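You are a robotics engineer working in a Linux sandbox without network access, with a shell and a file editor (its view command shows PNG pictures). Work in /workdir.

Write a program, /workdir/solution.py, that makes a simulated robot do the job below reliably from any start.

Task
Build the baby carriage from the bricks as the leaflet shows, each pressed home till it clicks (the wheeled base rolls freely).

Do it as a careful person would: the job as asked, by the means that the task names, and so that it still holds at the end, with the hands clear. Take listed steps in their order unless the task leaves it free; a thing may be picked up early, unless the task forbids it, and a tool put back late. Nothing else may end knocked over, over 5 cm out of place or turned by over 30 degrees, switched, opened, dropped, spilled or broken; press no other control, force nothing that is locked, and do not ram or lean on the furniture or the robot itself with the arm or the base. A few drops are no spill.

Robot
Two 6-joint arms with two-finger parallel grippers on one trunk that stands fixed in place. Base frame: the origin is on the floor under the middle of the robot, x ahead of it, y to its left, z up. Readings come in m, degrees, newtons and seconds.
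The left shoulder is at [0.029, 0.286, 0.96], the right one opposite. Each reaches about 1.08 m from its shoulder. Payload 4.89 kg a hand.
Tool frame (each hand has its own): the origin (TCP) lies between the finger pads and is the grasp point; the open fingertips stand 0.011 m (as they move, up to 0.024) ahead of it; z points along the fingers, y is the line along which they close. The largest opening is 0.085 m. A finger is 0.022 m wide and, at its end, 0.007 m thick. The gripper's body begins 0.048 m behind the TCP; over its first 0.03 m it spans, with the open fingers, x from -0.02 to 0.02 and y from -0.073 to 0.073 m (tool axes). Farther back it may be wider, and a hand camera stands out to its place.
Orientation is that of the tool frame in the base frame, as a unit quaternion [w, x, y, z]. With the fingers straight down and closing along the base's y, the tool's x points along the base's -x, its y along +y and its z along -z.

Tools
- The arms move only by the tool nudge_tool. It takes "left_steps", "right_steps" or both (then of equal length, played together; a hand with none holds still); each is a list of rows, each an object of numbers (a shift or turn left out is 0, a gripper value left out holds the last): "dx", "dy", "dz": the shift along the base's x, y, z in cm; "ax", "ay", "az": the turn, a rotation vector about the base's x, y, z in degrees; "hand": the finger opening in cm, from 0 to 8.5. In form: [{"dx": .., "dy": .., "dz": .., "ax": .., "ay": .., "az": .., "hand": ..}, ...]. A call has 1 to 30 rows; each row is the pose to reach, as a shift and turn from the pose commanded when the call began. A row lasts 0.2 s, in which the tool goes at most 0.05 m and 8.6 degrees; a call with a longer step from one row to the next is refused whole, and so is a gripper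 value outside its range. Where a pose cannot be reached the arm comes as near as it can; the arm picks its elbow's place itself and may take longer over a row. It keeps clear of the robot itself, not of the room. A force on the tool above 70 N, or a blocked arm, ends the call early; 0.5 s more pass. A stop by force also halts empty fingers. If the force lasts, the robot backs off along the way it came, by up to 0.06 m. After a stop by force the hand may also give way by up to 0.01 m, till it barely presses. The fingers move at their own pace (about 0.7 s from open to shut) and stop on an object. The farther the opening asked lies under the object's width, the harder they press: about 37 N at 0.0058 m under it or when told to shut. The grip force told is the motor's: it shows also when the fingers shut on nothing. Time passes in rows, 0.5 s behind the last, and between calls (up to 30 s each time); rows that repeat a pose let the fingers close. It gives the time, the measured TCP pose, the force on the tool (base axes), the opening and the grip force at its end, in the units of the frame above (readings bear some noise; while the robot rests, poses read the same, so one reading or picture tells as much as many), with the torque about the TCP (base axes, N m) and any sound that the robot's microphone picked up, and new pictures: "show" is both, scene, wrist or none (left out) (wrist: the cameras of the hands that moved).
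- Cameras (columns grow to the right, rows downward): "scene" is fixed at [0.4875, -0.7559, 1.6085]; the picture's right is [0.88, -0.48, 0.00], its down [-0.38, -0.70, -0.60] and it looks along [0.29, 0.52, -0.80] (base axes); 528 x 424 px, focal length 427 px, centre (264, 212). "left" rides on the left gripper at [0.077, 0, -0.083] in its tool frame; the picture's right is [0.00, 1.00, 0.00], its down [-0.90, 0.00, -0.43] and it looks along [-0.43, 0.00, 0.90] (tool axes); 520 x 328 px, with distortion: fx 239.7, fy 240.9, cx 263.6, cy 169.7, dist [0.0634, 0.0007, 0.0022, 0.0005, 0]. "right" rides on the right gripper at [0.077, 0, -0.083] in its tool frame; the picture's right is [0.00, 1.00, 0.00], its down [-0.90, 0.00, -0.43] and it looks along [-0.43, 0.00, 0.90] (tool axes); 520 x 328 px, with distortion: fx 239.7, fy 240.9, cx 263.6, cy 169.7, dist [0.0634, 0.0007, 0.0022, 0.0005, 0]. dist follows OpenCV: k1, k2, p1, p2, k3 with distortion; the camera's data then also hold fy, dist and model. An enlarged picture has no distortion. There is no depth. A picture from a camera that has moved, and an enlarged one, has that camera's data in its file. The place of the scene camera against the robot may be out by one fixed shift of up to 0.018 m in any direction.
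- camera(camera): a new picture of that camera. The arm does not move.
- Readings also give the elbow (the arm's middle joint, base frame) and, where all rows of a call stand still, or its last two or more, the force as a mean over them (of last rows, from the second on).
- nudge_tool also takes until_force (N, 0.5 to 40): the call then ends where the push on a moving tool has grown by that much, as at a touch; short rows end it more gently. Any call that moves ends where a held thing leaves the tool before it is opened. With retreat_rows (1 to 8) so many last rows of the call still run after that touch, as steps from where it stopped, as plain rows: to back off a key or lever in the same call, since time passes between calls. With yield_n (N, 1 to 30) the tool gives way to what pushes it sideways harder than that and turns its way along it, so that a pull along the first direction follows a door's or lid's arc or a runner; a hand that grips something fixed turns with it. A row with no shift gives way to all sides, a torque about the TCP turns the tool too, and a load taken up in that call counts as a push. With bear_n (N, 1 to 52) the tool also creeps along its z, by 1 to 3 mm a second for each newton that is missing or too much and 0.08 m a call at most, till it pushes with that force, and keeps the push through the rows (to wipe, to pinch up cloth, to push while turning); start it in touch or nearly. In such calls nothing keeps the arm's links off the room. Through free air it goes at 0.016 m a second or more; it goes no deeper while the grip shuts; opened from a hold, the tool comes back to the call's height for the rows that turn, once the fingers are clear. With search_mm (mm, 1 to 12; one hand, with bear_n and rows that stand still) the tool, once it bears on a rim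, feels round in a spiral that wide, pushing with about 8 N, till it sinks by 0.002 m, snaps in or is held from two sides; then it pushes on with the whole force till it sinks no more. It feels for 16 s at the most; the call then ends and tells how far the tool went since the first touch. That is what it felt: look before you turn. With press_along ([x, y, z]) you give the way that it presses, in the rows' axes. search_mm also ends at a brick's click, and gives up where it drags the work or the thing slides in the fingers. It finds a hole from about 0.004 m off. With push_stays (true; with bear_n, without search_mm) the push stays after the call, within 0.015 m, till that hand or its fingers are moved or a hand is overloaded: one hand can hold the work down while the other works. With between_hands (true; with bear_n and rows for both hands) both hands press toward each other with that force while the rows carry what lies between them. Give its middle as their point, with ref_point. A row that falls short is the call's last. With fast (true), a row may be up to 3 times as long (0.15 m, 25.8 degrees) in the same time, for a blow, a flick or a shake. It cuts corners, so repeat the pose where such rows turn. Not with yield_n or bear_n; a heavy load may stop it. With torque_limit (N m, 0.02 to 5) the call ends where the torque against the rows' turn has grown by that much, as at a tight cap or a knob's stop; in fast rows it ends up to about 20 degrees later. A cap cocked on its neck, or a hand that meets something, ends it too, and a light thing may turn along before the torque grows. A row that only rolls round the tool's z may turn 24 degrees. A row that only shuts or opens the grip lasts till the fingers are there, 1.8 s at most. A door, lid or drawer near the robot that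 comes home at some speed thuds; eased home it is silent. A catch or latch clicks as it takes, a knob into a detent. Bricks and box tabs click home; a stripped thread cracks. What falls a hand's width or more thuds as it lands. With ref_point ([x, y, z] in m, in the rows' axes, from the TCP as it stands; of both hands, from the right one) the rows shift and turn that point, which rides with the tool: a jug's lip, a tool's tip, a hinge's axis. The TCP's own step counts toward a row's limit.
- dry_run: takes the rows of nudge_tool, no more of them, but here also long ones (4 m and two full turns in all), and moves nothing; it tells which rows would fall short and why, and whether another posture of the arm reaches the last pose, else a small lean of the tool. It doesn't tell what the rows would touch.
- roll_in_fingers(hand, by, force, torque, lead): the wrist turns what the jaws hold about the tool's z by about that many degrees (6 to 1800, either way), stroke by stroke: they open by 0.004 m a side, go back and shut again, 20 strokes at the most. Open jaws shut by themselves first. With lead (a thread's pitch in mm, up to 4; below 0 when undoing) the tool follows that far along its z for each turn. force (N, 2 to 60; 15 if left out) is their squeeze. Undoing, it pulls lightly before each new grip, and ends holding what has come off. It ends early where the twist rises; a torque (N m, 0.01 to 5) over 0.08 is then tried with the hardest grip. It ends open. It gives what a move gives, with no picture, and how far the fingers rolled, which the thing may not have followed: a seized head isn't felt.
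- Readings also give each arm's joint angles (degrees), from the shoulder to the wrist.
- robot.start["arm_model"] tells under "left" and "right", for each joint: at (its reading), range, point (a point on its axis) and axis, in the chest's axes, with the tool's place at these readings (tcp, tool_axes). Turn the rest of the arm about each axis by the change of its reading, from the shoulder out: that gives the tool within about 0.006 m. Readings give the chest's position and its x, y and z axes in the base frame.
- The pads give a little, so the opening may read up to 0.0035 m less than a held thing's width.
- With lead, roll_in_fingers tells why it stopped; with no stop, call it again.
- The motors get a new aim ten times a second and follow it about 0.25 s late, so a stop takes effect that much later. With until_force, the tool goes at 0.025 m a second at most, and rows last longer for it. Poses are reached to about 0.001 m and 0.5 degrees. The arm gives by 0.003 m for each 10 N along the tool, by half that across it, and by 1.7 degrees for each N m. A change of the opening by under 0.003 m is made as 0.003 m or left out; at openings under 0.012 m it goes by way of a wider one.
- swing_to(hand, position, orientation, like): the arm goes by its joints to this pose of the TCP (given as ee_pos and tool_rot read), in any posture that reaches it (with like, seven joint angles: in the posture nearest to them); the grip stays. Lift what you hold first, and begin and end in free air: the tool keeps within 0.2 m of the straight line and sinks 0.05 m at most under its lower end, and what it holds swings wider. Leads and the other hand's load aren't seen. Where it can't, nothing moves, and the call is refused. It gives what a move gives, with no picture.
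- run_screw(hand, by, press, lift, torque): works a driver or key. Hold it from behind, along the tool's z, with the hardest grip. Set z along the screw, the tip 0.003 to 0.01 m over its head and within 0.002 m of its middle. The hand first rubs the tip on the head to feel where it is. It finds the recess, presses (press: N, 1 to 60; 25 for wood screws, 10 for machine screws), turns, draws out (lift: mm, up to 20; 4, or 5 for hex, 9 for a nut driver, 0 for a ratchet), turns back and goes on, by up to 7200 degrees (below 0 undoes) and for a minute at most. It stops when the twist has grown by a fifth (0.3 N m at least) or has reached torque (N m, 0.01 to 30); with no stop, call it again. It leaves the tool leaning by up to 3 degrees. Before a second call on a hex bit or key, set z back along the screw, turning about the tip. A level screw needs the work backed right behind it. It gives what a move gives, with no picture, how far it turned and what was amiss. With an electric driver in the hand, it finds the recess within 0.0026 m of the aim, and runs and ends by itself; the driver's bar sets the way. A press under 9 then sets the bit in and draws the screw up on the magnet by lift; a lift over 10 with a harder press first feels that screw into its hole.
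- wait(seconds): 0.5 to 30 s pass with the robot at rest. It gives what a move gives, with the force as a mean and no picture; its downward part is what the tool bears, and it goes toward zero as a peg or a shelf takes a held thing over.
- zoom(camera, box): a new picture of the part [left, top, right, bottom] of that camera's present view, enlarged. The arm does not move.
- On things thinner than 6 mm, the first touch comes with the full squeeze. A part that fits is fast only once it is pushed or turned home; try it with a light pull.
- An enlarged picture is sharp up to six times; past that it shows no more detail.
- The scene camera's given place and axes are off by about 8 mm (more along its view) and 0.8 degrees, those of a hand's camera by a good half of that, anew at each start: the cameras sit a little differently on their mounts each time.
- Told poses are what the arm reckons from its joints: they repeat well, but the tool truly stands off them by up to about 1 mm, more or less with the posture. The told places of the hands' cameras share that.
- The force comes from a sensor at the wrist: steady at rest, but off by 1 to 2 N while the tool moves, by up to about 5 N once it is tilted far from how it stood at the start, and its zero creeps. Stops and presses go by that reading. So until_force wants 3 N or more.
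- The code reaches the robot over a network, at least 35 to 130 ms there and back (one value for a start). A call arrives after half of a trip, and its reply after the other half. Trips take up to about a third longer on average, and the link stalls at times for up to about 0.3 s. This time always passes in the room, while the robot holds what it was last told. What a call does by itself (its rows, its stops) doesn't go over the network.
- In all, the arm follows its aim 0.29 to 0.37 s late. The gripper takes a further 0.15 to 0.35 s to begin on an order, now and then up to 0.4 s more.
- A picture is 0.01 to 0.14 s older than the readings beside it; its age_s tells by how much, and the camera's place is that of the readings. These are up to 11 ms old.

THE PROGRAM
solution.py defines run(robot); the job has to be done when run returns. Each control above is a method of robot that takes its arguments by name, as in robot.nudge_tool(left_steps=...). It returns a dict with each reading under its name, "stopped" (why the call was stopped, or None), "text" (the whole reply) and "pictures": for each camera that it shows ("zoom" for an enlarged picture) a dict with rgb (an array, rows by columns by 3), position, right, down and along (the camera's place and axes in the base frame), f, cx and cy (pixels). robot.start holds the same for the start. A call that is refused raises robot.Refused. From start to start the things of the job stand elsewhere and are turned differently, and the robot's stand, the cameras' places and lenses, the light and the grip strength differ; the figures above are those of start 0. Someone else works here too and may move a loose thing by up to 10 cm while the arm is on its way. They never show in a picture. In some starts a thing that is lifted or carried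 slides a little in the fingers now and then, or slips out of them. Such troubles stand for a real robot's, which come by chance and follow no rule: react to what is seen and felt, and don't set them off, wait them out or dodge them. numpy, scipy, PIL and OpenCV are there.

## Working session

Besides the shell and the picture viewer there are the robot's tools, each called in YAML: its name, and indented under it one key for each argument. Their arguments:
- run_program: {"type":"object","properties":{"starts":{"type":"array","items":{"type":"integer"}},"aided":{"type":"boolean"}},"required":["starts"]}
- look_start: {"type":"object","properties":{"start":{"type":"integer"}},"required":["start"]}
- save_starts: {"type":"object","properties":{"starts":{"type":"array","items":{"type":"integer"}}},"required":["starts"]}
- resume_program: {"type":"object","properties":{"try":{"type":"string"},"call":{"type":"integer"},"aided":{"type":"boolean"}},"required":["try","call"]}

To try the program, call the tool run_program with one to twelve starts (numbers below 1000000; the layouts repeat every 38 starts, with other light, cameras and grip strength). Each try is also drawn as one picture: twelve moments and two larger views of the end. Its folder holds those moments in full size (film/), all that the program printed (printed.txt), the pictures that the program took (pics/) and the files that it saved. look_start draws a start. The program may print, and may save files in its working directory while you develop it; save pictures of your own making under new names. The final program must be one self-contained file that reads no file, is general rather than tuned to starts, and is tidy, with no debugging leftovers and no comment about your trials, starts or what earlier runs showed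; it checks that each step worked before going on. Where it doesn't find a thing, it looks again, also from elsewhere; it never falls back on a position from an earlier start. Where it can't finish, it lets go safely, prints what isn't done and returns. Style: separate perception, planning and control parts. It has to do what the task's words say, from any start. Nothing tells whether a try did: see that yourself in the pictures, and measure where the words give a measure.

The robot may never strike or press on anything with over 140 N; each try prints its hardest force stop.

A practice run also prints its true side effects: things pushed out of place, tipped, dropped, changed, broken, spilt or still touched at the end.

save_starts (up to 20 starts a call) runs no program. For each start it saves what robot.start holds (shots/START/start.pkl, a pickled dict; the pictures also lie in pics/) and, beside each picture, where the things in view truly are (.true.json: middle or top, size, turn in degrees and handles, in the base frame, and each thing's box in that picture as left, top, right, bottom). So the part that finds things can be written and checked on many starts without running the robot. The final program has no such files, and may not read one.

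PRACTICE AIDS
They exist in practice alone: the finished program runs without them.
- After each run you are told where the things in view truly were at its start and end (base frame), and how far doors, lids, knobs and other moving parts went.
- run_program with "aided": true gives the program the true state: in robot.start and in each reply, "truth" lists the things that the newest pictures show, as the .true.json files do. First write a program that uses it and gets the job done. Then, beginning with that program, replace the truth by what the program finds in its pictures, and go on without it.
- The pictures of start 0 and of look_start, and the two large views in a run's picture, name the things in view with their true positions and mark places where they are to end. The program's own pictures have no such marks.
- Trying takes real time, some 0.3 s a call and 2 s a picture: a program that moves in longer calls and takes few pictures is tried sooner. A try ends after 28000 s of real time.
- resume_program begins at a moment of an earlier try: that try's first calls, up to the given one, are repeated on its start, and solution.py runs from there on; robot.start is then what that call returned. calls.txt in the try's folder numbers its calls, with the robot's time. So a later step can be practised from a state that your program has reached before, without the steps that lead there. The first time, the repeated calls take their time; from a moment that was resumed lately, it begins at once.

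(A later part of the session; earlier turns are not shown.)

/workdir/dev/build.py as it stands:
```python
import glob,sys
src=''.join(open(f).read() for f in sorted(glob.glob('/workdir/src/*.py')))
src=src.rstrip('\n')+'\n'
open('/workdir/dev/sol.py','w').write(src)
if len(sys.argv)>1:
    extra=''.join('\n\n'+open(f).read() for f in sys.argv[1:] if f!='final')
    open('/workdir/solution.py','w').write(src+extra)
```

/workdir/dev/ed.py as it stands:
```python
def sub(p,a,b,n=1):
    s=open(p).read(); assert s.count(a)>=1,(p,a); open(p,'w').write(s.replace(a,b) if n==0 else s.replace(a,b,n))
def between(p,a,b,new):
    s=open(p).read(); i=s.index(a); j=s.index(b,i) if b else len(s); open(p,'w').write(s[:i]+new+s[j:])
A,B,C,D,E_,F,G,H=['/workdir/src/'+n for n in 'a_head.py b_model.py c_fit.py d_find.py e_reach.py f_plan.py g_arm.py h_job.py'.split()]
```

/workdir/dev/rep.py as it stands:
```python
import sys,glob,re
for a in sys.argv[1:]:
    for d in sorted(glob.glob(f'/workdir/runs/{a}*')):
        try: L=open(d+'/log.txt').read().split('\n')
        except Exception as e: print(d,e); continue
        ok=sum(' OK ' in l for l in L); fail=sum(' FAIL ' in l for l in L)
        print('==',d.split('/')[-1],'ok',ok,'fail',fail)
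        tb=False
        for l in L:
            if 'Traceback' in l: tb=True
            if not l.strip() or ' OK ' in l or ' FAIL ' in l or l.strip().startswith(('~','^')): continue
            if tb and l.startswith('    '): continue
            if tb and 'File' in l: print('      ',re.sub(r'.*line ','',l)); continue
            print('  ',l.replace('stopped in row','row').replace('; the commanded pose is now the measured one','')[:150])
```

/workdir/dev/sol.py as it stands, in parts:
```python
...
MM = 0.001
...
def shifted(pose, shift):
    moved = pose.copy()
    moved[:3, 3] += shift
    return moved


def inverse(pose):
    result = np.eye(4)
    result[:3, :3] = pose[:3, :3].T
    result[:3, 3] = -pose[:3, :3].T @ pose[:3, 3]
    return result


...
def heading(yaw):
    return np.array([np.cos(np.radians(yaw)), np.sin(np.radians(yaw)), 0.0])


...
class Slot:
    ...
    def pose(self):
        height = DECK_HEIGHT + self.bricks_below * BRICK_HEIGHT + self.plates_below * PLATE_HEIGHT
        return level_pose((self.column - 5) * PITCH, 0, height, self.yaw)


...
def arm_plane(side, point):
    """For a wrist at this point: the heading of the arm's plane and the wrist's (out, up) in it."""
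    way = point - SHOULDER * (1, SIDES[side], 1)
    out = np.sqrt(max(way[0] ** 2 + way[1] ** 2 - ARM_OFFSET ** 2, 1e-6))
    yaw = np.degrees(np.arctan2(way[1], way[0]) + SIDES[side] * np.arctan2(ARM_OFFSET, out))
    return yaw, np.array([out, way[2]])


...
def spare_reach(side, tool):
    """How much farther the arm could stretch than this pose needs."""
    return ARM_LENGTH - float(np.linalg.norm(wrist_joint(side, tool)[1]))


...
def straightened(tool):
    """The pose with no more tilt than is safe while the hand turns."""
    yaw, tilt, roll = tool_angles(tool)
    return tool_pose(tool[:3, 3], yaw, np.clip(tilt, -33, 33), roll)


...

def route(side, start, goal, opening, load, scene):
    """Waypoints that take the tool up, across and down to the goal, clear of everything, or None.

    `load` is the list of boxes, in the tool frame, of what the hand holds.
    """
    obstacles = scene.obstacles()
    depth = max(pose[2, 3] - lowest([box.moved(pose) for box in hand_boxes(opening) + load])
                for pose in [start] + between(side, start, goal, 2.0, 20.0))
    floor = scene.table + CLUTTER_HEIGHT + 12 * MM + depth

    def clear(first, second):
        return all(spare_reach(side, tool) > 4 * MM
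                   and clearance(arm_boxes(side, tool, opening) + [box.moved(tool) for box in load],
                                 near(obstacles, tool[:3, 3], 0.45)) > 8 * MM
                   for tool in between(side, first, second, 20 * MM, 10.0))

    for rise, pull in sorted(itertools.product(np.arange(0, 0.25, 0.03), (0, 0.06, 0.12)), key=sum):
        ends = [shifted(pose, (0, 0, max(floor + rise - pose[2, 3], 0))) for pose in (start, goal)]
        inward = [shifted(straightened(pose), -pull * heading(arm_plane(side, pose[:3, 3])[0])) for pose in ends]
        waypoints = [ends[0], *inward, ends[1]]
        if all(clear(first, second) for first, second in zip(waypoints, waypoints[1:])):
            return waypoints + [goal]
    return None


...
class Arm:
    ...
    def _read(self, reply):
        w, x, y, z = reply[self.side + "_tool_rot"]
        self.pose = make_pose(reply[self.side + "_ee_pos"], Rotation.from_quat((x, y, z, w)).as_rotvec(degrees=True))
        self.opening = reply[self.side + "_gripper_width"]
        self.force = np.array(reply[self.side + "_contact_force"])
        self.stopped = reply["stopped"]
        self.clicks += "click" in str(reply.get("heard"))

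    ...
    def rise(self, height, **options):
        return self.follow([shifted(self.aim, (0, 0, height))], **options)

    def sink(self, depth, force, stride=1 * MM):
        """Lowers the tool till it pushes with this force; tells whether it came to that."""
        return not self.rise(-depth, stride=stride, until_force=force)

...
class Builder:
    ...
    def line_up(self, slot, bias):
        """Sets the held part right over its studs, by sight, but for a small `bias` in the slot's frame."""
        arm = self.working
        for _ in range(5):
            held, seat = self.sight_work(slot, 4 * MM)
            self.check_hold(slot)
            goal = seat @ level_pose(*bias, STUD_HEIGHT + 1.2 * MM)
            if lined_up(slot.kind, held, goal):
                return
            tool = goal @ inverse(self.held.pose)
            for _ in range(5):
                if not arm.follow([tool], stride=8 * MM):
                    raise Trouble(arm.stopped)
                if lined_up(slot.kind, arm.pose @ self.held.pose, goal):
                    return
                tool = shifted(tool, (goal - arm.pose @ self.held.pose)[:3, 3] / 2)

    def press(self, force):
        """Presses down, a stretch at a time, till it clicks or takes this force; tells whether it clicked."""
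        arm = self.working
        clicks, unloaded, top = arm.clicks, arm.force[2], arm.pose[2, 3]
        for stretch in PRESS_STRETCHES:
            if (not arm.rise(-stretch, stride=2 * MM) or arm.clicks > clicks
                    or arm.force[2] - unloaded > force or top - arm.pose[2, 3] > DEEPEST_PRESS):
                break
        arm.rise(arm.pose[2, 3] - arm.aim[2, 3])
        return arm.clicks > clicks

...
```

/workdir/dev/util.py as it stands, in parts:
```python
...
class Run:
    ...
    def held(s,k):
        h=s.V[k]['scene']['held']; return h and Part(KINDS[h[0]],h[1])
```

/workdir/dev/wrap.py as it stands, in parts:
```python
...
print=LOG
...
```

```bash
cd /workdir && cp -r src src_bak4 && python3 - <<'EOF'
import sys; sys.path.insert(0,'dev')
from ed import *
sub(F,'''def route(side, start, goal, opening, load, scene):''','''def toward(side, start, goal):
    """The pose on the straight way to the goal that is nearest to it and within the arm's reach."""
    return next((pose for pose in reversed(between(side, start, goal, 5 * MM))
                 if spare_reach(side, pose) > 8 * MM), start)


def route(side, start, goal, opening, load, scene):''')
sub(F,'''        ends = [shifted(pose, (0, 0, max(floor + rise - pose[2, 3], 0))) for pose in (start, goal)]
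        inward = [shifted(straightened(pose), -pull * heading(arm_plane(side, pose[:3, 3])[0])) for pose in ends]
        waypoints = [ends[0], *inward, ends[1]]
''','''        highs = [shifted(pose, (0, 0, max(floor + rise - pose[2, 3], 0))) for pose in (start, goal)]
        inward = [shifted(straightened(pose), -pull * heading(arm_plane(side, pose[:3, 3])[0])) for pose in highs]
        waypoints = [toward(side, start, highs[0]), *inward, toward(side, goal, highs[1])]
''')
sub(G,'''        self.stopped = reply["stopped"]
''','''        self.stopped = reply["stopped"] or ("out of reach" if "out of reach" in reply["text"] else None)
''')
EOF
python3 dev/build.py dev/wrap.py; python3 - <<'EOF'
import pickle,glob
p=sorted(glob.glob('/workdir/shots/*/start.pkl'))[0]
d=pickle.load(open(p,'rb')); print(d.keys()); print(d['text'][:300])
EOF
cat dev/util.py | head -60
```

```text
dict_keys(['stopped', 'text', 't', 'left_ee_pos', 'left_tool_rot', 'left_contact_force', 'left_torque', 'left_gripper_width', 'left_finger_force', 'left_joint angles', 'left_elbow', 'right_ee_pos', 'right_tool_rot', 'right_contact_force', 'right_torque', 'right_gripper_width', 'right_finger_force', 'right_joint angles', 'right_elbow', 'chest position', 'chest axes', 'pictures', 'arm_model'])
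t: 0.0
left_ee_pos: [0.5338, 0.1716, 1.0803]
left_tool_rot: [0.0, 0.0, 1.0, 0.0]
left_contact_force: [0.0, 0.0, 0.0]
left_torque: [0.0, 0.0, 0.0]
left_gripper_width: 0.0852
left_finger_force: 0.0
left_joint angles: [13.2, 4.1, 0.0, 94.9, 99.0, 90.0, 13.2]
left_elbow: [0.088, 0.406, 1.3841]
right_ee_
import pickle,sys,cv2,numpy as np,time
sys.path.insert(0,'/workdir/dev')
from sol import *
from sheet import sheet
np.set_printoptions(precision=3,suppress=True,linewidth=200)
def tool_of(pos,q):
    T=np.eye(4); T[:3,:3]=Rotation.from_quat([q[1],q[2],q[3],q[0]]).as_matrix(); T[:3,3]=pos; return T
def mkview(e,mount=None): return View(e['pic'],tool_of(e['pos'],e['rot']),e['width'],np.eye(4) if mount is None else mount)
def draw(v,items,z=2,crop=False):
    im=cv2.resize(v.rgb[...,::-1],None,fx=z,fy=z,interpolation=cv2.INTER_CUBIC); allp=[]
    for it in items:
        fr,pose=it[:2]; col=it[2] if len(it)>2 else (255,0,255)
        P=(v.project(transform(pose,fr.points))+0.5)*z-0.5; allp.append(P)
        for p in P: cv2.circle(im,(int(p[0]*16),int(p[1]*16)),14,col,-1,cv2.LINE_AA,4)
    if crop:
        P=np.vstack(allp); c=(P.min(0)+P.max(0))/2; h=max((P.max(0)-P.min(0)))/2+15
        im=cv2.getRectSubPix(im,(int(2*h),int(2*h)),(float(c[0]),float(c[1])))
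    return im
NAMES={'grey wheeled base':BASE,'red two-by-two brick':RED,'orange round brick':ORANGE,'white two-by-six building plate':WHITE,'blue two-by-four brick':BLUE,'light blue two-by-two brick':SKY,'yellow two-by-four brick':YELLOW,'pink two-by-two building plate':PINK,'light green two-by-four brick':GREEN_4,'light green two-by-three brick':GREEN_3,'light green two-by-two sloped brick':SLOPE_2,'light green two-by-three sloped brick':SLOPE_3,'black two-by-four brick':BLACK}
def unslim(d,mount=None):
    T=d['told']
    return View(dict(rgb=d['rgb'],f=d['f'],cx=d['cx'],cy=d['cy'],right=T[:3,0],down=T[:3,1],along=T[:3,2],position=T[:3,3]),d['tool'],d['opening'],np.eye(4) if mount is None else mount)
import json
def truth_scene(i):
    th={}
    for c in ('scene','left','right'):
        for t in json.load(open(f'/workdir/shots/{i}/pics/000_{c}.true.json'))['things']: th[(t['name'],tuple(t['centre']))]=t
    sc=Scene()
    for t in th.values():
        k=NAMES[t['name']]; p=level_pose(*t['centre'][:2],0.74,t['yaw'])
        if k is BASE: sc.base=p
        else: sc.loose.append(Part(k,p))
    return sc
import glob
KINDS={k.name:k for k in NAMES.values()}
def scene_of(d):
    sc=Scene(); sc.table=d['table']; sc.leaflet=d['leaflet']; sc.base=d['base']; sc.built=[LEAFLET_STEPS[i] for i in d['built']]; sc.loose=[Part(KINDS[n],p) for n,p in d['loose']]; sc.ground=d['ground']; return sc
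class Run:
    def __init__(s,name):
        s.dir=glob.glob(f'/workdir/runs/{name}*')[0]; s.D=pickle.load(open(s.dir+'/data.pkl','rb')); s.V=s.D['views']
        s.pics=sorted(glob.glob(s.dir+'/pics/*_zoom.png'),key=lambda f:int(f.split('/')[-1].split('_')[0]))[-len(s.V):]
    def view(s,k,final_mount=False):
        d=dict(s.V[k]); d['rgb']=cv2.imread(s.pics[k])[...,::-1]
        return unslim(d,s.D['mounts'][d['side']] if final_mount else d['mount'])
    def scene(s,k): return scene_of(s.V[k]['scene'])
    def held(s,k):
        h=s.V[k]['scene']['held']; return h and Part(KINDS[h[0]],h[1])
```

run_program:
  starts: [124,48,86,10]
  aided: true

```text
start 124: the program ran to its end; ended at 822 s after 523 calls; force stops 0; side effects: none; picture: runs/034_start124/film.png
truly, at the start (base frame, m): grey wheeled base middle [0.936, 0.0, 0.758], turned 78.0 degrees; red two-by-two brick middle [0.873, -0.452, 0.752], turned 91.0 degrees; red two-by-two brick middle [0.757, 0.002, 0.752], turned 16.0 degrees; orange round brick middle [0.802, 0.31, 0.752], turned 109.0 degrees; white two-by-six building plate middle [0.794, -0.079, 0.745], turned -136.0 degrees; blue two-by-four brick middle [0.682, 0.138, 0.752], turned 17.0 degrees; blue two-by-four brick middle [0.732, -0.382, 0.752], turned -125.0 degrees; light blue two-by-two brick middle [0.823, 0.064, 0.752], turned 85.0 degrees; yellow two-by-four brick middle [0.879, 0.132, 0.752], turned 169.0 degrees; light blue two-by-two brick middle [0.847, -0.365, 0.752], turned 123.0 degrees; pink two-by-two building plate middle [0.692, 0.337, 0.745], turned 37.0 degrees; red two-by-two brick middle [0.82, 0.209, 0.752], turned 36.0 degrees; light green two-by-four brick middle [0.7, 0.254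, 0.752], turned 139.0 degrees; red two-by-two brick middle [0.677, -0.103, 0.752], turned -20.0 degrees; light green two-by-three brick middle [0.979, 0.33, 0.752], turned -171.0 degrees; light green two-by-two sloped brick middle [0.943, -0.196, 0.752], turned 12.0 degrees
truly, at the end (base frame, m): grey wheeled base middle [0.701, 0.024, 0.758], turned 91.0 degrees; red two-by-two brick middle [0.701, 0.008, 0.784], turned 1.0 degrees; red two-by-two brick middle [0.702, -0.024, 0.867], turned 1.0 degrees; orange round brick middle [0.702, -0.04, 0.784], turned 1.0 degrees; white two-by-six building plate middle [0.701, 0.04, 0.797], turned -89.0 degrees; blue two-by-four brick middle [0.701, 0.072, 0.809], turned 91.0 degrees; blue two-by-four brick middle [0.701, 0.008, 0.809], turned 91.0 degrees; light blue two-by-two brick middle [0.7, 0.088, 0.829], turned -179.0 degrees; yellow two-by-four brick middle [0.701, 0.04, 0.829], turned -89.0 degrees; light blue two-by-two brick middle [0.702, -0.008, 0.829], turned 1.0 degrees; pink two-by-two building plate middle [0.701, 0.024, 0.842], turned -89.0 degrees; red two-by-two brick middle [0.7, 0.072, 0.784], turned 91.0 degrees; light green two-by-four brick middle [0.701, 0.072, 0.848], turned -89.0 degrees; red two-by-two brick middle [0.702, -0.008, 0.848], turned -179.0 degrees; light green two-by-three brick middle [0.701, 0.048, 0.867], turned -89.0 degrees; light green two-by-two sloped brick middle [0.701, 0.088, 0.867], turned 91.0 degrees

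start 48: the program ran to its end; ended at 977 s after 644 calls; force stops 0; side effects: none; picture: runs/034_start48/film.png
truly, at the start (base frame, m): grey wheeled base middle [0.936, 0.0, 0.758], turned 78.0 degrees; red two-by-two brick middle [0.873, -0.452, 0.752], turned 91.0 degrees; red two-by-two brick middle [0.757, 0.002, 0.752], turned 16.0 degrees; orange round brick middle [0.802, 0.31, 0.752], turned 109.0 degrees; white two-by-six building plate middle [0.794, -0.079, 0.745], turned -136.0 degrees; blue two-by-four brick middle [0.682, 0.138, 0.752], turned 17.0 degrees; blue two-by-four brick middle [0.732, -0.382, 0.752], turned -125.0 degrees; light blue two-by-two brick middle [0.823, 0.064, 0.752], turned 85.0 degrees; yellow two-by-four brick middle [0.879, 0.132, 0.752], turned 169.0 degrees; light blue two-by-two brick middle [0.847, -0.365, 0.752], turned 123.0 degrees; pink two-by-two building plate middle [0.692, 0.337, 0.745], turned 37.0 degrees; red two-by-two brick middle [0.82, 0.209, 0.752], turned 36.0 degrees; light green two-by-four brick middle [0.7, 0.254, 0.752], turned 139.0 degrees; red two-by-two brick middle [0.677, -0.103, 0.752], turned -20.0 degrees; light green two-by-three brick middle [0.979, 0.33, 0.752], turned -171.0 degrees; light green two-by-two sloped brick middle [0.943, -0.196, 0.752], turned 12.0 degrees
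truly, at the end (base frame, m): grey wheeled base middle [0.761, 0.001, 0.758], turned 93.0 degrees; red two-by-two brick middle [0.764, -0.047, 0.867], turned 3.0 degrees; red two-by-two brick middle [0.758, 0.049, 0.784], turned 93.0 degrees; orange round brick middle [0.764, -0.063, 0.784], turned 3.0 degrees; white two-by-six building plate middle [0.76, 0.017, 0.797], turned 93.0 degrees; blue two-by-four brick middle [0.762, -0.015, 0.809], turned -87.0 degrees; blue two-by-four brick middle [0.759, 0.049, 0.809], turned -87.0 degrees; light blue two-by-two brick middle [0.758, 0.065, 0.829], turned -177.0 degrees; yellow two-by-four brick middle [0.76, 0.017, 0.829], turned -87.0 degrees; light blue two-by-two brick middle [0.763, -0.031, 0.829], turned 3.0 degrees; pink two-by-two building plate middle [0.761, 0.001, 0.841], turned -87.0 degrees; red two-by-two brick middle [0.763, -0.031, 0.848], turned -87.0 degrees; light green two-by-four brick middle [0.759, 0.049, 0.848], turned -87.0 degrees; red two-by-two brick middle [0.762, -0.015, 0.784], turned -87.0 degrees; light green two-by-three brick middle [0.76, 0.025, 0.867], turned -87.0 degrees; light green two-by-two sloped brick middle [0.758, 0.065, 0.867], turned 93.0 degrees

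start 86: the program ran to its end; ended at 895 s after 577 calls; force stops 0; side effects: none; picture: runs/034_start86/film.png
truly, at the start (base frame, m): grey wheeled base middle [0.936, 0.0, 0.758], turned 78.0 degrees; red two-by-two brick middle [0.873, -0.452, 0.752], turned 91.0 degrees; red two-by-two brick middle [0.757, 0.002, 0.752], turned 16.0 degrees; orange round brick middle [0.802, 0.31, 0.752], turned 109.0 degrees; white two-by-six building plate middle [0.794, -0.079, 0.745], turned -136.0 degrees; blue two-by-four brick middle [0.682, 0.138, 0.752], turned 17.0 degrees; blue two-by-four brick middle [0.732, -0.382, 0.752], turned -125.0 degrees; light blue two-by-two brick middle [0.823, 0.064, 0.752], turned 85.0 degrees; yellow two-by-four brick middle [0.879, 0.132, 0.752], turned 169.0 degrees; light blue two-by-two brick middle [0.847, -0.365, 0.752], turned 123.0 degrees; pink two-by-two building plate middle [0.692, 0.337, 0.745], turned 37.0 degrees; red two-by-two brick middle [0.82, 0.209, 0.752], turned 36.0 degrees; light green two-by-four brick middle [0.7, 0.254, 0.752], turned 139.0 degrees; red two-by-two brick middle [0.677, -0.103, 0.752], turned -20.0 degrees; light green two-by-three brick middle [0.979, 0.33, 0.752], turned -171.0 degrees; light green two-by-two sloped brick middle [0.943, -0.196, 0.752], turned 12.0 degrees
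truly, at the end (base frame, m): grey wheeled base middle [0.758, 0.002, 0.758], turned 106.0 degrees; red two-by-two brick middle [0.745, 0.048, 0.784], turned -164.0 degrees; red two-by-two brick middle [0.768, -0.028, 0.848], turned 106.0 degrees; orange round brick middle [0.776, -0.059, 0.784], turned 16.0 degrees; white two-by-six building plate middle [0.754, 0.018, 0.797], turned 106.0 degrees; blue two-by-four brick middle [0.763, -0.013, 0.809], turned -74.0 degrees; blue two-by-four brick middle [0.745, 0.048, 0.809], turned -74.0 degrees; light blue two-by-two brick middle [0.741, 0.064, 0.829], turned -164.0 degrees; yellow two-by-four brick middle [0.754, 0.018, 0.829], turned -74.0 degrees; light blue two-by-two brick middle [0.767, -0.028, 0.828], turned 16.0 degrees; pink two-by-two building plate middle [0.759, 0.002, 0.842], turned -74.0 degrees; red two-by-two brick middle [0.772, -0.044, 0.867], turned -73.0 degrees; light green two-by-four brick middle [0.745, 0.048, 0.848], turned -74.0 degrees; red two-by-two brick middle [0.763, -0.013, 0.784], turned -74.0 degrees; light green two-by-three brick middle [0.752, 0.025, 0.867], turned -74.0 degrees; light green two-by-two sloped brick middle [0.741, 0.064, 0.867], turned 106.0 degrees

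start 10: the program ran to its end; ended at 855 s after 532 calls; force stops 0; side effects: none; picture: runs/034_start10/film.png
truly, at the start (base frame, m): grey wheeled base middle [0.936, 0.0, 0.758], turned 78.0 degrees; red two-by-two brick middle [0.873, -0.452, 0.752], turned 91.0 degrees; red two-by-two brick middle [0.757, 0.002, 0.752], turned 16.0 degrees; orange round brick middle [0.802, 0.31, 0.752], turned 109.0 degrees; white two-by-six building plate middle [0.794, -0.079, 0.745], turned -136.0 degrees; blue two-by-four brick middle [0.682, 0.138, 0.752], turned 17.0 degrees; blue two-by-four brick middle [0.732, -0.382, 0.752], turned -125.0 degrees; light blue two-by-two brick middle [0.823, 0.064, 0.752], turned 85.0 degrees; yellow two-by-four brick middle [0.879, 0.132, 0.752], turned 169.0 degrees; light blue two-by-two brick middle [0.847, -0.365, 0.752], turned 123.0 degrees; pink two-by-two building plate middle [0.692, 0.337, 0.745], turned 37.0 degrees; red two-by-two brick middle [0.82, 0.209, 0.752], turned 36.0 degrees; light green two-by-four brick middle [0.7, 0.254, 0.752], turned 139.0 degrees; red two-by-two brick middle [0.677, -0.103, 0.752], turned -20.0 degrees; light green two-by-three brick middle [0.979, 0.33, 0.752], turned -171.0 degrees; light green two-by-two sloped brick middle [0.943, -0.196, 0.752], turned 12.0 degrees
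truly, at the end (base frame, m): grey wheeled base middle [0.76, 0.026, 0.758], turned 104.0 degrees; red two-by-two brick middle [0.749, 0.072, 0.784], turned -166.0 degrees; red two-by-two brick middle [0.768, -0.005, 0.848], turned 104.0 degrees; orange round brick middle [0.775, -0.037, 0.784], turned 14.0 degrees; white two-by-six building plate middle [0.756, 0.041, 0.797], turned 104.0 degrees; blue two-by-four brick middle [0.764, 0.01, 0.809], turned -76.0 degrees; blue two-by-four brick middle [0.749, 0.072, 0.809], turned -76.0 degrees; light blue two-by-two brick middle [0.745, 0.088, 0.829], turned -166.0 degrees; yellow two-by-four brick middle [0.756, 0.041, 0.829], turned -76.0 degrees; light blue two-by-two brick middle [0.768, -0.005, 0.828], turned 14.0 degrees; pink two-by-two building plate middle [0.76, 0.026, 0.841], turned -76.0 degrees; red two-by-two brick middle [0.772, -0.021, 0.867], turned -76.0 degrees; light green two-by-four brick middle [0.749, 0.072, 0.848], turned -76.0 degrees; red two-by-two brick middle [0.764, 0.01, 0.784], turned -76.0 degrees; light green two-by-three brick middle [0.755, 0.049, 0.867], turned -76.0 degrees; light green two-by-two sloped brick middle [0.745, 0.088, 0.867], turned 104.0 degrees
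```

```bash
cd /workdir; python3 dev/rep.py 034 2>&1 | tail -50; grep -c "out of reach" runs/034*/moves.txt
```

```text
== 034_start10 ok 17 fail 2
    110.4 #57 v25 moving the red 2x2 brick
    139.3 #72 v27 moving the white 2x6 plate
    165.9 #88 v30 moving the wheeled base
    252.0 #148 v41      offset [0.38 0.45 4.08 0.02 0.17 0.36] held [ 0.05  0.26 -0.14]
    253.3 #150 v42      offset [0.33 0.58 8.24 0.07 0.16 0.32] held [ 0.45  0.05 -0.11]
    301.7 #184 v49 moving the green 2x3 slope
    583.8 #359 v80      offset [-0.39 -0.08  3.68 -0.09 -0.41  0.05] held [ 1.37 -0.45 -0.03]
    661.4 #412 v89 moving the green 2x3 brick
    855.2 #532 v111 built 17 cpu 90 mem 325
== 034_start124 ok 17 fail 0
    105.0 #57 v25 moving the red 2x2 brick
    129.1 #71 v27 moving the green 2x3 slope
    160.6 #88 v30 trouble: something new lies on the building site
    169.8 #92 v32 moving the wheeled base
    362.3 #217 v55 moving the blue 2x4 brick
    625.5 #395 v86 moving the green 2x3 brick
    821.8 #523 v109 built 17 cpu 92 mem 322
== 034_start48 ok 17 fail 3
    107.6 #57 v25 moving the red 2x2 brick
    132.3 #71 v27 moving the light blue 2x2 brick
    163.1 #88 v30 trouble: something new lies on the building site
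    165.9 #90 v31 moving the white 2x6 plate
    199.8 #107 v34 moving the wheeled base
    301.0 #171 v45 trouble: the fingers did not close on the red 2x2 brick
    334.6 #196 v50 moving the green 2x3 slope
    650.4 #412 v87      offset [-0.25  0.36  3.47  0.16 -0.54  0.9 ] held [ 1.49 -1.39  0.31]
    651.7 #414 v88      offset [-0.29  0.15  7.69  0.08 -0.6   0.79] held [ 1.54 -1.21  0.41]
    743.1 #482 v100      offset [ 1.37 -0.74  5.65 -0.43 -1.07  0.15] held [-8.12 -4.08  0.42]
    744.4 #484 v101      offset [ 1.43 -0.74 10.09 -0.5  -1.19  0.23] held [-8.26 -4.05  0.25]
    760.1 #497 v104      offset [-0.38  0.1   5.85 -0.29 -0.68  0.04] held [-8.65 -4.28  0.26]
    769.9 #505 v105 moving the green 2x3 brick
    976.9 #644 v129 built 17 cpu 101 mem 322
== 034_start86 ok 17 fail 1
    107.7 #57 v25 moving the red 2x2 brick
    140.7 #74 v28 trouble: something new lies on the building site
    145.5 #76 v29 moving the white 2x6 plate
    173.7 #92 v32 moving the wheeled base
    198.4 #106 v34 moving the green 2x3 slope
    685.3 #444 v93 moving the green 2x3 brick
    813.6 #526 v107      offset [-0.39 -0.    2.95 -0.05  0.1   0.51] held [-7.15 -0.71 -0.15]
    894.5 #577 v116 built 17 cpu 92 mem 322
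runs/034_start10/moves.txt:0
runs/034_start124/moves.txt:0
runs/034_start48/moves.txt:0
runs/034_start86/moves.txt:0
```

```bash
cd /workdir && for r in 025 026 027 032 034; do echo $r $(cat runs/${r}_*/log.txt 2>/dev/null | grep -c "press.*OK") $(cat runs/${r}_*/log.txt 2>/dev/null| grep -c "press.*FAIL"); done; grep -B2 -A6 FAIL runs/034_start48/log.txt; grep -B1 -A4 FAIL runs/034_start10/log.txt runs/034_start86/log.txt -h
```

```text
025 8 0
026 204 19
027 203 27
032 98 0
034 68 6
 577.1 #360 v77   press r light blue 2x2 brick 23.6 OK [ 0.07 -0.07  5.47  0.03 -0.34  0.68] low [-0.03 -0.03 -0.13] stop False
 613.6 #384 v81   press l light blue 2x2 brick 23.6 OK [-0.16 -0.29  5.37  0.34 -0.23  0.06] low [-0.41 -0.35 -0.22] stop False
 650.4 #411 v86   press l pink 2x2 plate 23.6 FAIL [-0.39  0.02  5.39  0.38 -0.25  0.53] low [-0.12  0.25  2.2 ] stop False
 650.4 #412 v87      offset [-0.25  0.36  3.47  0.16 -0.54  0.9 ] held [ 1.49 -1.39  0.31]
 651.7 #414 v88      offset [-0.29  0.15  7.69  0.08 -0.6   0.79] held [ 1.54 -1.21  0.41]
 665.1 #424 v90   press l pink 2x2 plate 25.1 OK [ 0.28 -0.07  5.7   0.23 -0.07 -0.07] low [ 0.41 -0.3  -0.5 ] stop False
 700.4 #448 v94   press l red 2x2 brick 23.6 OK [-0.44  0.08  5.68  0.13  0.2   0.26] low [ 0.85  0.04 -0.32] stop False
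 743.1 #481 v99   press l green 2x4 brick 34.0 FAIL [-0.09 -0.22  5.78 -0.24 -0.3   0.53] low [ 0.42 -0.7   1.  ] stop False
 743.1 #482 v100      offset [ 1.37 -0.74  5.65 -0.43 -1.07  0.15] held [-8.12 -4.08  0.42]
 744.4 #484 v101      offset [ 1.43 -0.74 10.09 -0.5  -1.19  0.23] held [-8.26 -4.05  0.25]
 760.1 #496 v103   press l green 2x4 brick 35.5 FAIL [-0.01 -0.12  6.08 -0.28 -0.23  0.2 ] low [-0.02 -0.05  5.7 ] stop False
 760.1 #497 v104      offset [-0.38  0.1   5.85 -0.29 -0.68  0.04] held [-8.65 -4.28  0.26]
 767.3 #502 v104   press l green 2x4 brick 40.0 OK [-0.38  0.1   5.85 -0.29 -0.68  0.04] low [-0.4   0.38  0.15] stop False
 769.9 #505 v105 moving the green 2x3 brick
 816.1 #536 v110   press l green 2x3 brick 23.6 OK [-0.34  0.18  5.36  0.32  0.05  0.3 ] low [-1.08 -0.25  0.07] stop False
 857.0 #562 v114   press r green 2x2 slope 23.6 OK [-0.08  0.21  5.99 -0.34 -0.37  0.58] low [ 0.05  0.25 -0.21] stop False
 890.2 #587 v119   press r red 2x2 brick 22.0 OK [ 0.12  0.14  5.82 -0.29 -0.37  0.53] low [-0.34  0.31 -0.99] stop False
 217.7 #119 v35   press l orange round brick 23.6 OK [-0.11  0.2   4.88  0.28 -0.1  -0.12] low [ 0.36 -0.76 -0.71] stop False
 252.0 #147 v40   press l red 2x2 brick 23.6 FAIL [ 0.2   0.31  5.96 -0.16  0.28  0.4 ] low [ 0.54 -0.49  4.07] stop False
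 252.0 #148 v41      offset [0.38 0.45 4.08 0.02 0.17 0.36] held [ 0.05  0.26 -0.14]
 253.3 #150 v42      offset [0.33 0.58 8.24 0.07 0.16 0.32] held [ 0.45  0.05 -0.11]
 264.9 #159 v44   press l red 2x2 brick 25.1 OK [-0.17  0.29  5.3   0.    0.15 -0.17] low [ 0.12 -0.22  0.3 ] stop False
 299.3 #181 v48   press r red 2x2 brick 23.6 OK [-0.07  0.44  6.    0.12  0.2  -0.1 ] low [-0.08 -0.62  0.02] stop False
--
 549.7 #335 v75   press l light blue 2x2 brick 23.6 OK [ 0.18  0.41  5.66  0.07  0.27 -0.21] low [-0.33 -0.4   0.17] stop False
 583.8 #358 v79   press l pink 2x2 plate 23.6 FAIL [-0.32  0.14  5.48  0.02  0.25  0.25] low [ 0.36 -0.05  3.38] stop False
 583.8 #359 v80      offset [-0.39 -0.08  3.68 -0.09 -0.41  0.05] held [ 1.37 -0.45 -0.03]
 588.4 #362 v80   press l pink 2x2 plate 40.0 OK [-0.39 -0.08  3.68 -0.09 -0.41  0.05] low [-0.67  0.   -0.22] stop False
 622.0 #386 v84   press r red 2x2 brick 23.6 OK [-0.14  0.37  5.69  0.01  0.34  0.29] low [ 1.01  0.07 -0.71] stop False
 659.0 #409 v88   press l green 2x4 brick 34.0 OK [-0.2   0.09  5.18  0.06 -0.23 -0.09] low [ 0.08  0.11 -0.02] stop False
--
 774.5 #501 v102   press r green 2x2 slope 23.6 OK [-0.01  0.3   6.19  0.02  0.12 -0.03] low [ 0.29  0.22 -0.91] stop False
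 813.6 #525 v106   press l red 2x2 brick 22.0 FAIL [-0.41 -0.23  5.81  0.2   0.19  0.05] low [-0.07 -0.13  2.91] stop False
 813.6 #526 v107      offset [-0.39 -0.    2.95 -0.05  0.1   0.51] held [-7.15 -0.71 -0.15]
 819.6 #530 v107   press l red 2x2 brick 40.0 OK [-0.39 -0.    2.95 -0.05  0.1   0.51] low [-1.11  0.07 -3.35] stop False
 854.9 #551 v111   press l green 2x3 slope 30.4 OK [ 0.01 -0.07  5.29 -0.04  0.05  0.28] low [-0.2  -0.13 -0.61] stop False
 887.1 #573 v115   press l black 2x4 brick 23.6 OK [0.26 0.24 5.37 0.   0.3  0.12] low [ 0.07 -0.25 -0.03] stop False
```

```bash
cd /workdir && awk '$1>715 && $1<765' runs/034_start48/moves.txt | cut -c1-230
```

```text
 715.1 #458 l 1 [0. 0. 0. 0. 0. 0. 0.]  [0.6977, 0.2555, 0.7711] F [0.1, -0.3, 0.9] w 0.0316 37.6 
 716.2 #459 l 2 [ 0.  0.  4.  0. -0.  0.]  [0.6976, 0.2554, 0.811] F [-0.1, -0.1, -0.2] w 0.0316 37.2 
 721.0 #460 l 20 [  6.1  -17.61   8.94  -0.     0.   133.34]  [0.7587, 0.0791, 0.9] F [0.0, 0.9, 0.3] w 0.0316 37.4 
 723.3 #462 l 2 [ 0.02 -3.39  0.   -0.86  0.51  0.73]  [0.759, 0.0451, 0.9] F [-0.6, 0.5, 0.0] w 0.0316 37.5 
 725.0 #463 l 1 [ 0.    0.   -2.48  0.   -0.   -0.  ] {'until_force': 5.0} [0.7582, 0.0456, 0.875] F [-0.1, 0.2, 0.1] w 0.0316 37.5 
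 726.4 #465 l 1 [ 0.02 -0.22 -0.22  0.06 -0.02 -0.16]  [0.7589, 0.0427, 0.8737] F [-0.9, 0.2, 0.1] w 0.0316 37.4 
 727.3 #466 l 1 [ 0.02  0.09 -0.05  0.   -0.   -0.  ]  [0.7594, 0.0438, 0.8733] F [-1.1, -0.2, 2.4] w 0.0316 37.2 
 728.2 #467 l 1 [-0.01  0.04 -0.03 -0.   -0.    0.  ]  [0.7589, 0.0442, 0.8731] F [-0.9, -0.3, 3.0] w 0.0316 37.8 
 729.1 #468 l 1 [ 0.01  0.02 -0.02  0.    0.   -0.  ]  [0.759, 0.0442, 0.873] F [-1.1, -0.1, 3.1] w 0.0316 37.4 
 730.1 #469 l 1 [ 0.01  0.02 -0.02 -0.   -0.    0.  ]  [0.759, 0.0451, 0.873] F [-1.4, 0.0, 3.2] w 0.0316 37.5 
 731.4 #471 l 1 [-0.04  0.04  0.14  0.12  0.24 -0.07]  [0.759, 0.0451, 0.873] F [-0.4, -0.4, 1.2] w 0.0316 37.4 
 732.3 #472 l 1 [ 0.    0.07 -0.01  0.    0.   -0.  ]  [0.7589, 0.0465, 0.8733] F [-0.1, -0.2, 0.5] w 0.0316 37.4 
 733.2 #473 l 1 [ 0.02 -0.01 -0.02  0.    0.    0.  ]  [0.7589, 0.0464, 0.8733] F [-0.2, -0.3, 0.6] w 0.0316 37.6 
 734.1 #474 l 1 [ 0.02 -0.01 -0.02  0.    0.    0.  ]  [0.7597, 0.0459, 0.8733] F [-1.0, 0.2, 2.6] w 0.0316 37.7 
 735.0 #475 l 1 [-0.02  0.02 -0.02  0.    0.    0.  ]  [0.759, 0.0465, 0.8732] F [0.3, 0.5, 3.0] w 0.0316 37.4 
 736.9 #476 l 6 [ 0.  0. -1.  0.  0.  0.]  [0.7593, 0.0457, 0.8723] F [-2.8, 0.2, 19.8] w 0.0316 37.4 
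 738.2 #477 l 3 [ 0.   0.  -0.4  0.   0.   0. ]  [0.7592, 0.0454, 0.8721] F [-4.1, 0.1, 27.4] w 0.0316 37.3 
 739.6 #478 l 3 [ 0.   0.  -0.4  0.   0.   0. ]  [0.7593, 0.0454, 0.872] F [-5.5, 0.3, 32.9] w 0.0316 37.2 
 740.9 #479 l 3 [ 0.   0.  -0.4  0.   0.   0. ]  [0.7593, 0.0451, 0.8697] F [-6.0, -0.4, 36.8] w 0.0316 37.7 
 742.2 #480 l 3 [ 0.   0.  -0.4  0.   0.   0. ]  [0.7595, 0.0444, 0.8683] F [-7.1, -0.2, 42.5] w 0.0316 37.7 
 743.1 #481 l 1 [0.   0.   2.23 0.   0.   0.  ]  [0.7585, 0.0458, 0.8684] F [-0.5, 0.3, -0.1] w 0.0316 38.1 
 744.4 #483 l 1 [0.  0.  0.4 0.  0.  0. ]  [0.7589, 0.0458, 0.873] F [-0.4, 0.4, -0.7] w 0.0316 37.4 
 746.5 #485 l 5 [-0.11  3.56  2.74  0.68 -0.72 -0.56]  [0.7579, 0.0812, 0.8999] F [-0.4, -0.2, 0.5] w 0.0316 37.3 
 749.0 #487 l 2 [ 0.04 -3.44  0.    0.24  0.49  0.85]  [0.7586, 0.0476, 0.9003] F [-0.3, 0.3, -0.2] w 0.0316 37.2 
 750.9 #488 l 1 [ 0.    0.   -2.92  0.    0.   -0.  ] {'until_force': 5.0} [0.7581, 0.0476, 0.8712] F [-0.4, 0.1, 0.2] w 0.0316 37.4 
 752.2 #490 l 1 [ 0.05 -0.13 -0.23  0.07 -0.03 -0.12]  [0.7585, 0.0459, 0.8689] F [-0.6, 0.0, 1.7] w 0.0316 37.4 
 753.2 #491 l 1 [ 0.04  0.06 -0.03 -0.   -0.    0.  ]  [0.759, 0.0468, 0.8689] F [-1.6, -0.2, 3.3] w 0.0316 37.5 
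 755.1 #492 l 6 [ 0.  0. -1.  0.  0. -0.]  [0.7592, 0.0456, 0.8681] F [-5.6, -0.1, 19.0] w 0.0316 37.8 
 756.4 #493 l 3 [ 0.   0.  -0.4  0.   0.   0. ]  [0.7593, 0.0462, 0.8679] F [-4.9, 0.2, 26.8] w 0.0316 37.3 
 757.7 #494 l 3 [ 0.   0.  -0.4  0.   0.   0. ]  [0.7594, 0.0452, 0.8682] F [-5.7, 0.4, 33.0] w 0.0316 37.5 
 759.0 #495 l 3 [ 0.   0.  -0.4  0.   0.   0. ]  [0.7595, 0.0448, 0.8681] F [-7.0, 0.2, 40.3] w 0.0316 37.6 
 760.1 #496 l 1 [0.   0.   2.22 0.   0.   0.  ]  [0.7591, 0.0467, 0.8685] F [-0.4, 0.2, 0.1] w 0.0316 38.0 
 762.4 #498 l 6 [ 0.  0. -1.  0.  0.  0.]  [0.759, 0.0454, 0.8659] F [-3.3, -0.3, 13.0] w 0.0316 37.5 
 763.7 #499 l 3 [ 0.   0.  -0.4  0.   0.   0. ]  [0.7593, 0.0455, 0.8653] F [-5.8, -0.5, 20.6] w 0.0316 38.2 
```

```bash
cd /workdir && python3 - <<'EOF'
import glob,re,collections
c=collections.Counter()
for f in sorted(glob.glob('runs/02[3-7]_*/log.txt')+glob.glob('runs/03[24]_*/log.txt')):
    n=0
    for l in open(f):
        m=re.search(r'press (.) (.*?) ([\d.]+) (OK|FAIL) (\[.*?\]) low (\[.*?\])',l)
        if not m: continue
        if m[4]=='OK': n+=1
        else:
            c[(n,m[2])]+=1
            if '2x4' in m[2] and 'green' in m[2] or n==10: print(f[5:18],n,l.strip()[:170])
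for k,v in sorted(c.items()): print(k,v)
EOF
grep -n "LEAFLET_STEPS = " -A22 src/b_model.py; grep -n "STUD_HEIGHT =\|PLATE_HEIGHT =\|BRICK_HEIGHT =" src/*.py; grep -n "def abuts" -A8 src/b_model.py
```

```text
026_start89/l 10 575.1 #324 v76   press r red 2x2 brick 23.6 FAIL [-0.12 -0.18  6.14  0.21  0.05  0.3 ] low [0.09 1.06 0.73] stop True
026_start93/l 10 596.1 #345 v86   press r red 2x2 brick 23.6 FAIL [-0.12  0.27  5.09 -0.1  -0.62  0.17] low [ 0.17  0.09 -0.42] stop True
026_start96/l 10 597.3 #362 v84   press r red 2x2 brick 23.6 FAIL [ 0.17 -0.13  5.73  0.31 -0.53  0.36] low [-0.37  0.62  3.02] stop True
026_start96/l 10 610.1 #373 v88   press r red 2x2 brick 25.1 FAIL [-0.25 -0.16  4.92  0.13 -0.2   0.12] low [-1.01 -0.07  3.62] stop True
027_start106/ 11 652.3 #399 v91   press l green 2x4 brick 34.0 FAIL [-0.06  0.29  4.63 -0.4  -0.03 -0.25] low [-1.15  0.42 -0.45] stop True
027_start106/ 11 666.9 #411 v95   press l green 2x4 brick 35.5 FAIL [ 0.29  0.27  4.7  -0.2   0.38 -0.02] low [-0.87  0.33  4.01] stop True
027_start110/ 10 574.3 #340 v78   press r red 2x2 brick 23.6 FAIL [-0.15 -0.29  5.84  0.11  0.05 -0.56] low [ 0.75 -0.28  3.75] stop True
027_start110/ 10 592.1 #357 v83   press r red 2x2 brick 25.1 FAIL [ 0.65  0.12  5.14  0.01  0.19 -0.41] low [0.35 0.28 2.73] stop True
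027_start111/ 10 605.7 #344 v80   press r red 2x2 brick 23.6 FAIL [-0.37 -0.02  5.72 -0.02  0.06 -0.12] low [-0.5   0.1   3.92] stop True
034_start48/l 11 743.1 #481 v99   press l green 2x4 brick 34.0 FAIL [-0.09 -0.22  5.78 -0.24 -0.3   0.53] low [ 0.42 -0.7   1.  ] stop False
034_start48/l 11 760.1 #496 v103   press l green 2x4 brick 35.5 FAIL [-0.01 -0.12  6.08 -0.28 -0.23  0.2 ] low [-0.02 -0.05  5.7 ] stop False
(1, 'red 2x2 brick') 1
(2, 'red 2x2 brick') 3
(3, 'white 2x6 plate') 1
(4, 'blue 2x4 brick') 2
(5, 'blue 2x4 brick') 3
(7, 'light blue 2x2 brick') 1
(8, 'light blue 2x2 brick') 2
(9, 'pink 2x2 plate') 5
(10, 'red 2x2 brick') 7
(11, 'green 2x4 brick') 4
(12, 'green 2x3 brick') 2
(13, 'green 2x2 slope') 9
(14, 'red 2x2 brick') 8
(15, 'green 2x3 slope') 4
189:LEAFLET_STEPS = (
190-    Slot(2, ORANGE, 1, 0, 0), Slot(2, RED, 4, 0, 0), Slot(2, RED, 8, 0, 0),
191-    Slot(3, WHITE, 6, 1, 0),
192-    Slot(4, BLUE, 4, 1, 1), Slot(4, BLUE, 8, 1, 1),
193-    Slot(5, YELLOW, 6, 2, 1), Slot(5, SKY, 3, 2, 1), Slot(5, SKY, 9, 2, 1),
194-    Slot(6, PINK, 5, 3, 1), Slot(6, RED, 3, 3, 1), Slot(6, GREEN_4, 8, 3, 1),
195-    Slot(7, GREEN_3, 6.5, 4, 1), Slot(7, SLOPE_2, 9, 4, 1), Slot(7, RED, 2, 4, 1),
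196-    Slot(8, SLOPE_3, 7.5, 5, 1), Slot(8, BLACK, 2, 5, 1, yaw=90),
197-)
198-
199-
200-def studs_under(slot):
201-    """How many studs go into the part of this slot."""
202-    feet = np.vstack([BASE.studs] + [transform(other.pose, other.kind.studs) for other in LEAFLET_STEPS])
203-    local = np.abs(transform(inverse(slot.pose), feet))
204-    return int((local < (slot.kind.length / 2, slot.kind.width / 2, 1 * MM)).all(1).sum())
205-
206-
207-@functools.cache
208-def carriage_wireframe(slots):
209-    """The base with the parts of these slots on it, without the studs that they cover."""
210-    members = [(BASE, np.eye(4))] + [(slot.kind, slot.pose) for slot in slots]
211-    bodies = [kind.body.moved(pose) for kind, pose in members]
src/b_model.py:8:BRICK_HEIGHT = 19.2 * MM
src/b_model.py:9:PLATE_HEIGHT = 6.4 * MM
src/b_model.py:11:STUD_HEIGHT = 4.2 * MM
179:    def abuts(self, other):
180-        level = (self.bricks_below, self.plates_below) == (other.bricks_below, other.plates_below)
181-        return level and abs(self.column - other.column) * PITCH < (self.kind.length + other.kind.length) / 2 + 2 * MM
182-
183-    @property
184-    def pose(self):
185-        height = DECK_HEIGHT + self.bricks_below * BRICK_HEIGHT + self.plates_below * PLATE_HEIGHT
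186-        return level_pose((self.column - 5) * PITCH, 0, height, self.yaw)
187-
```

```bash
cd /workdir && python3 - <<'EOF'
import sys; sys.path.insert(0,'dev')
from ed import *
sub(G,'''    def sink(self, depth''','''    def level_with(self, pose):
        """Rises or sinks to the height of this pose."""
        return self.rise(pose[2, 3] - self.aim[2, 3])

    def sink(self, depth''')
sub(H,'''        arm.rise(arm.pose[2, 3] - arm.aim[2, 3])
''','''        arm.level_with(arm.pose)
''')
sub(H,'''            tool = goal @ inverse(self.held.pose)
            for _ in range(5):
''','''            tool = goal @ inverse(self.held.pose)
            arm.level_with(tool)  # first, so as not to come down on the edge of a neighbour
            for _ in range(5):
''')
EOF
python3 dev/build.py dev/wrap.py; python3 dev/lint.py
```

```text
unused run
```

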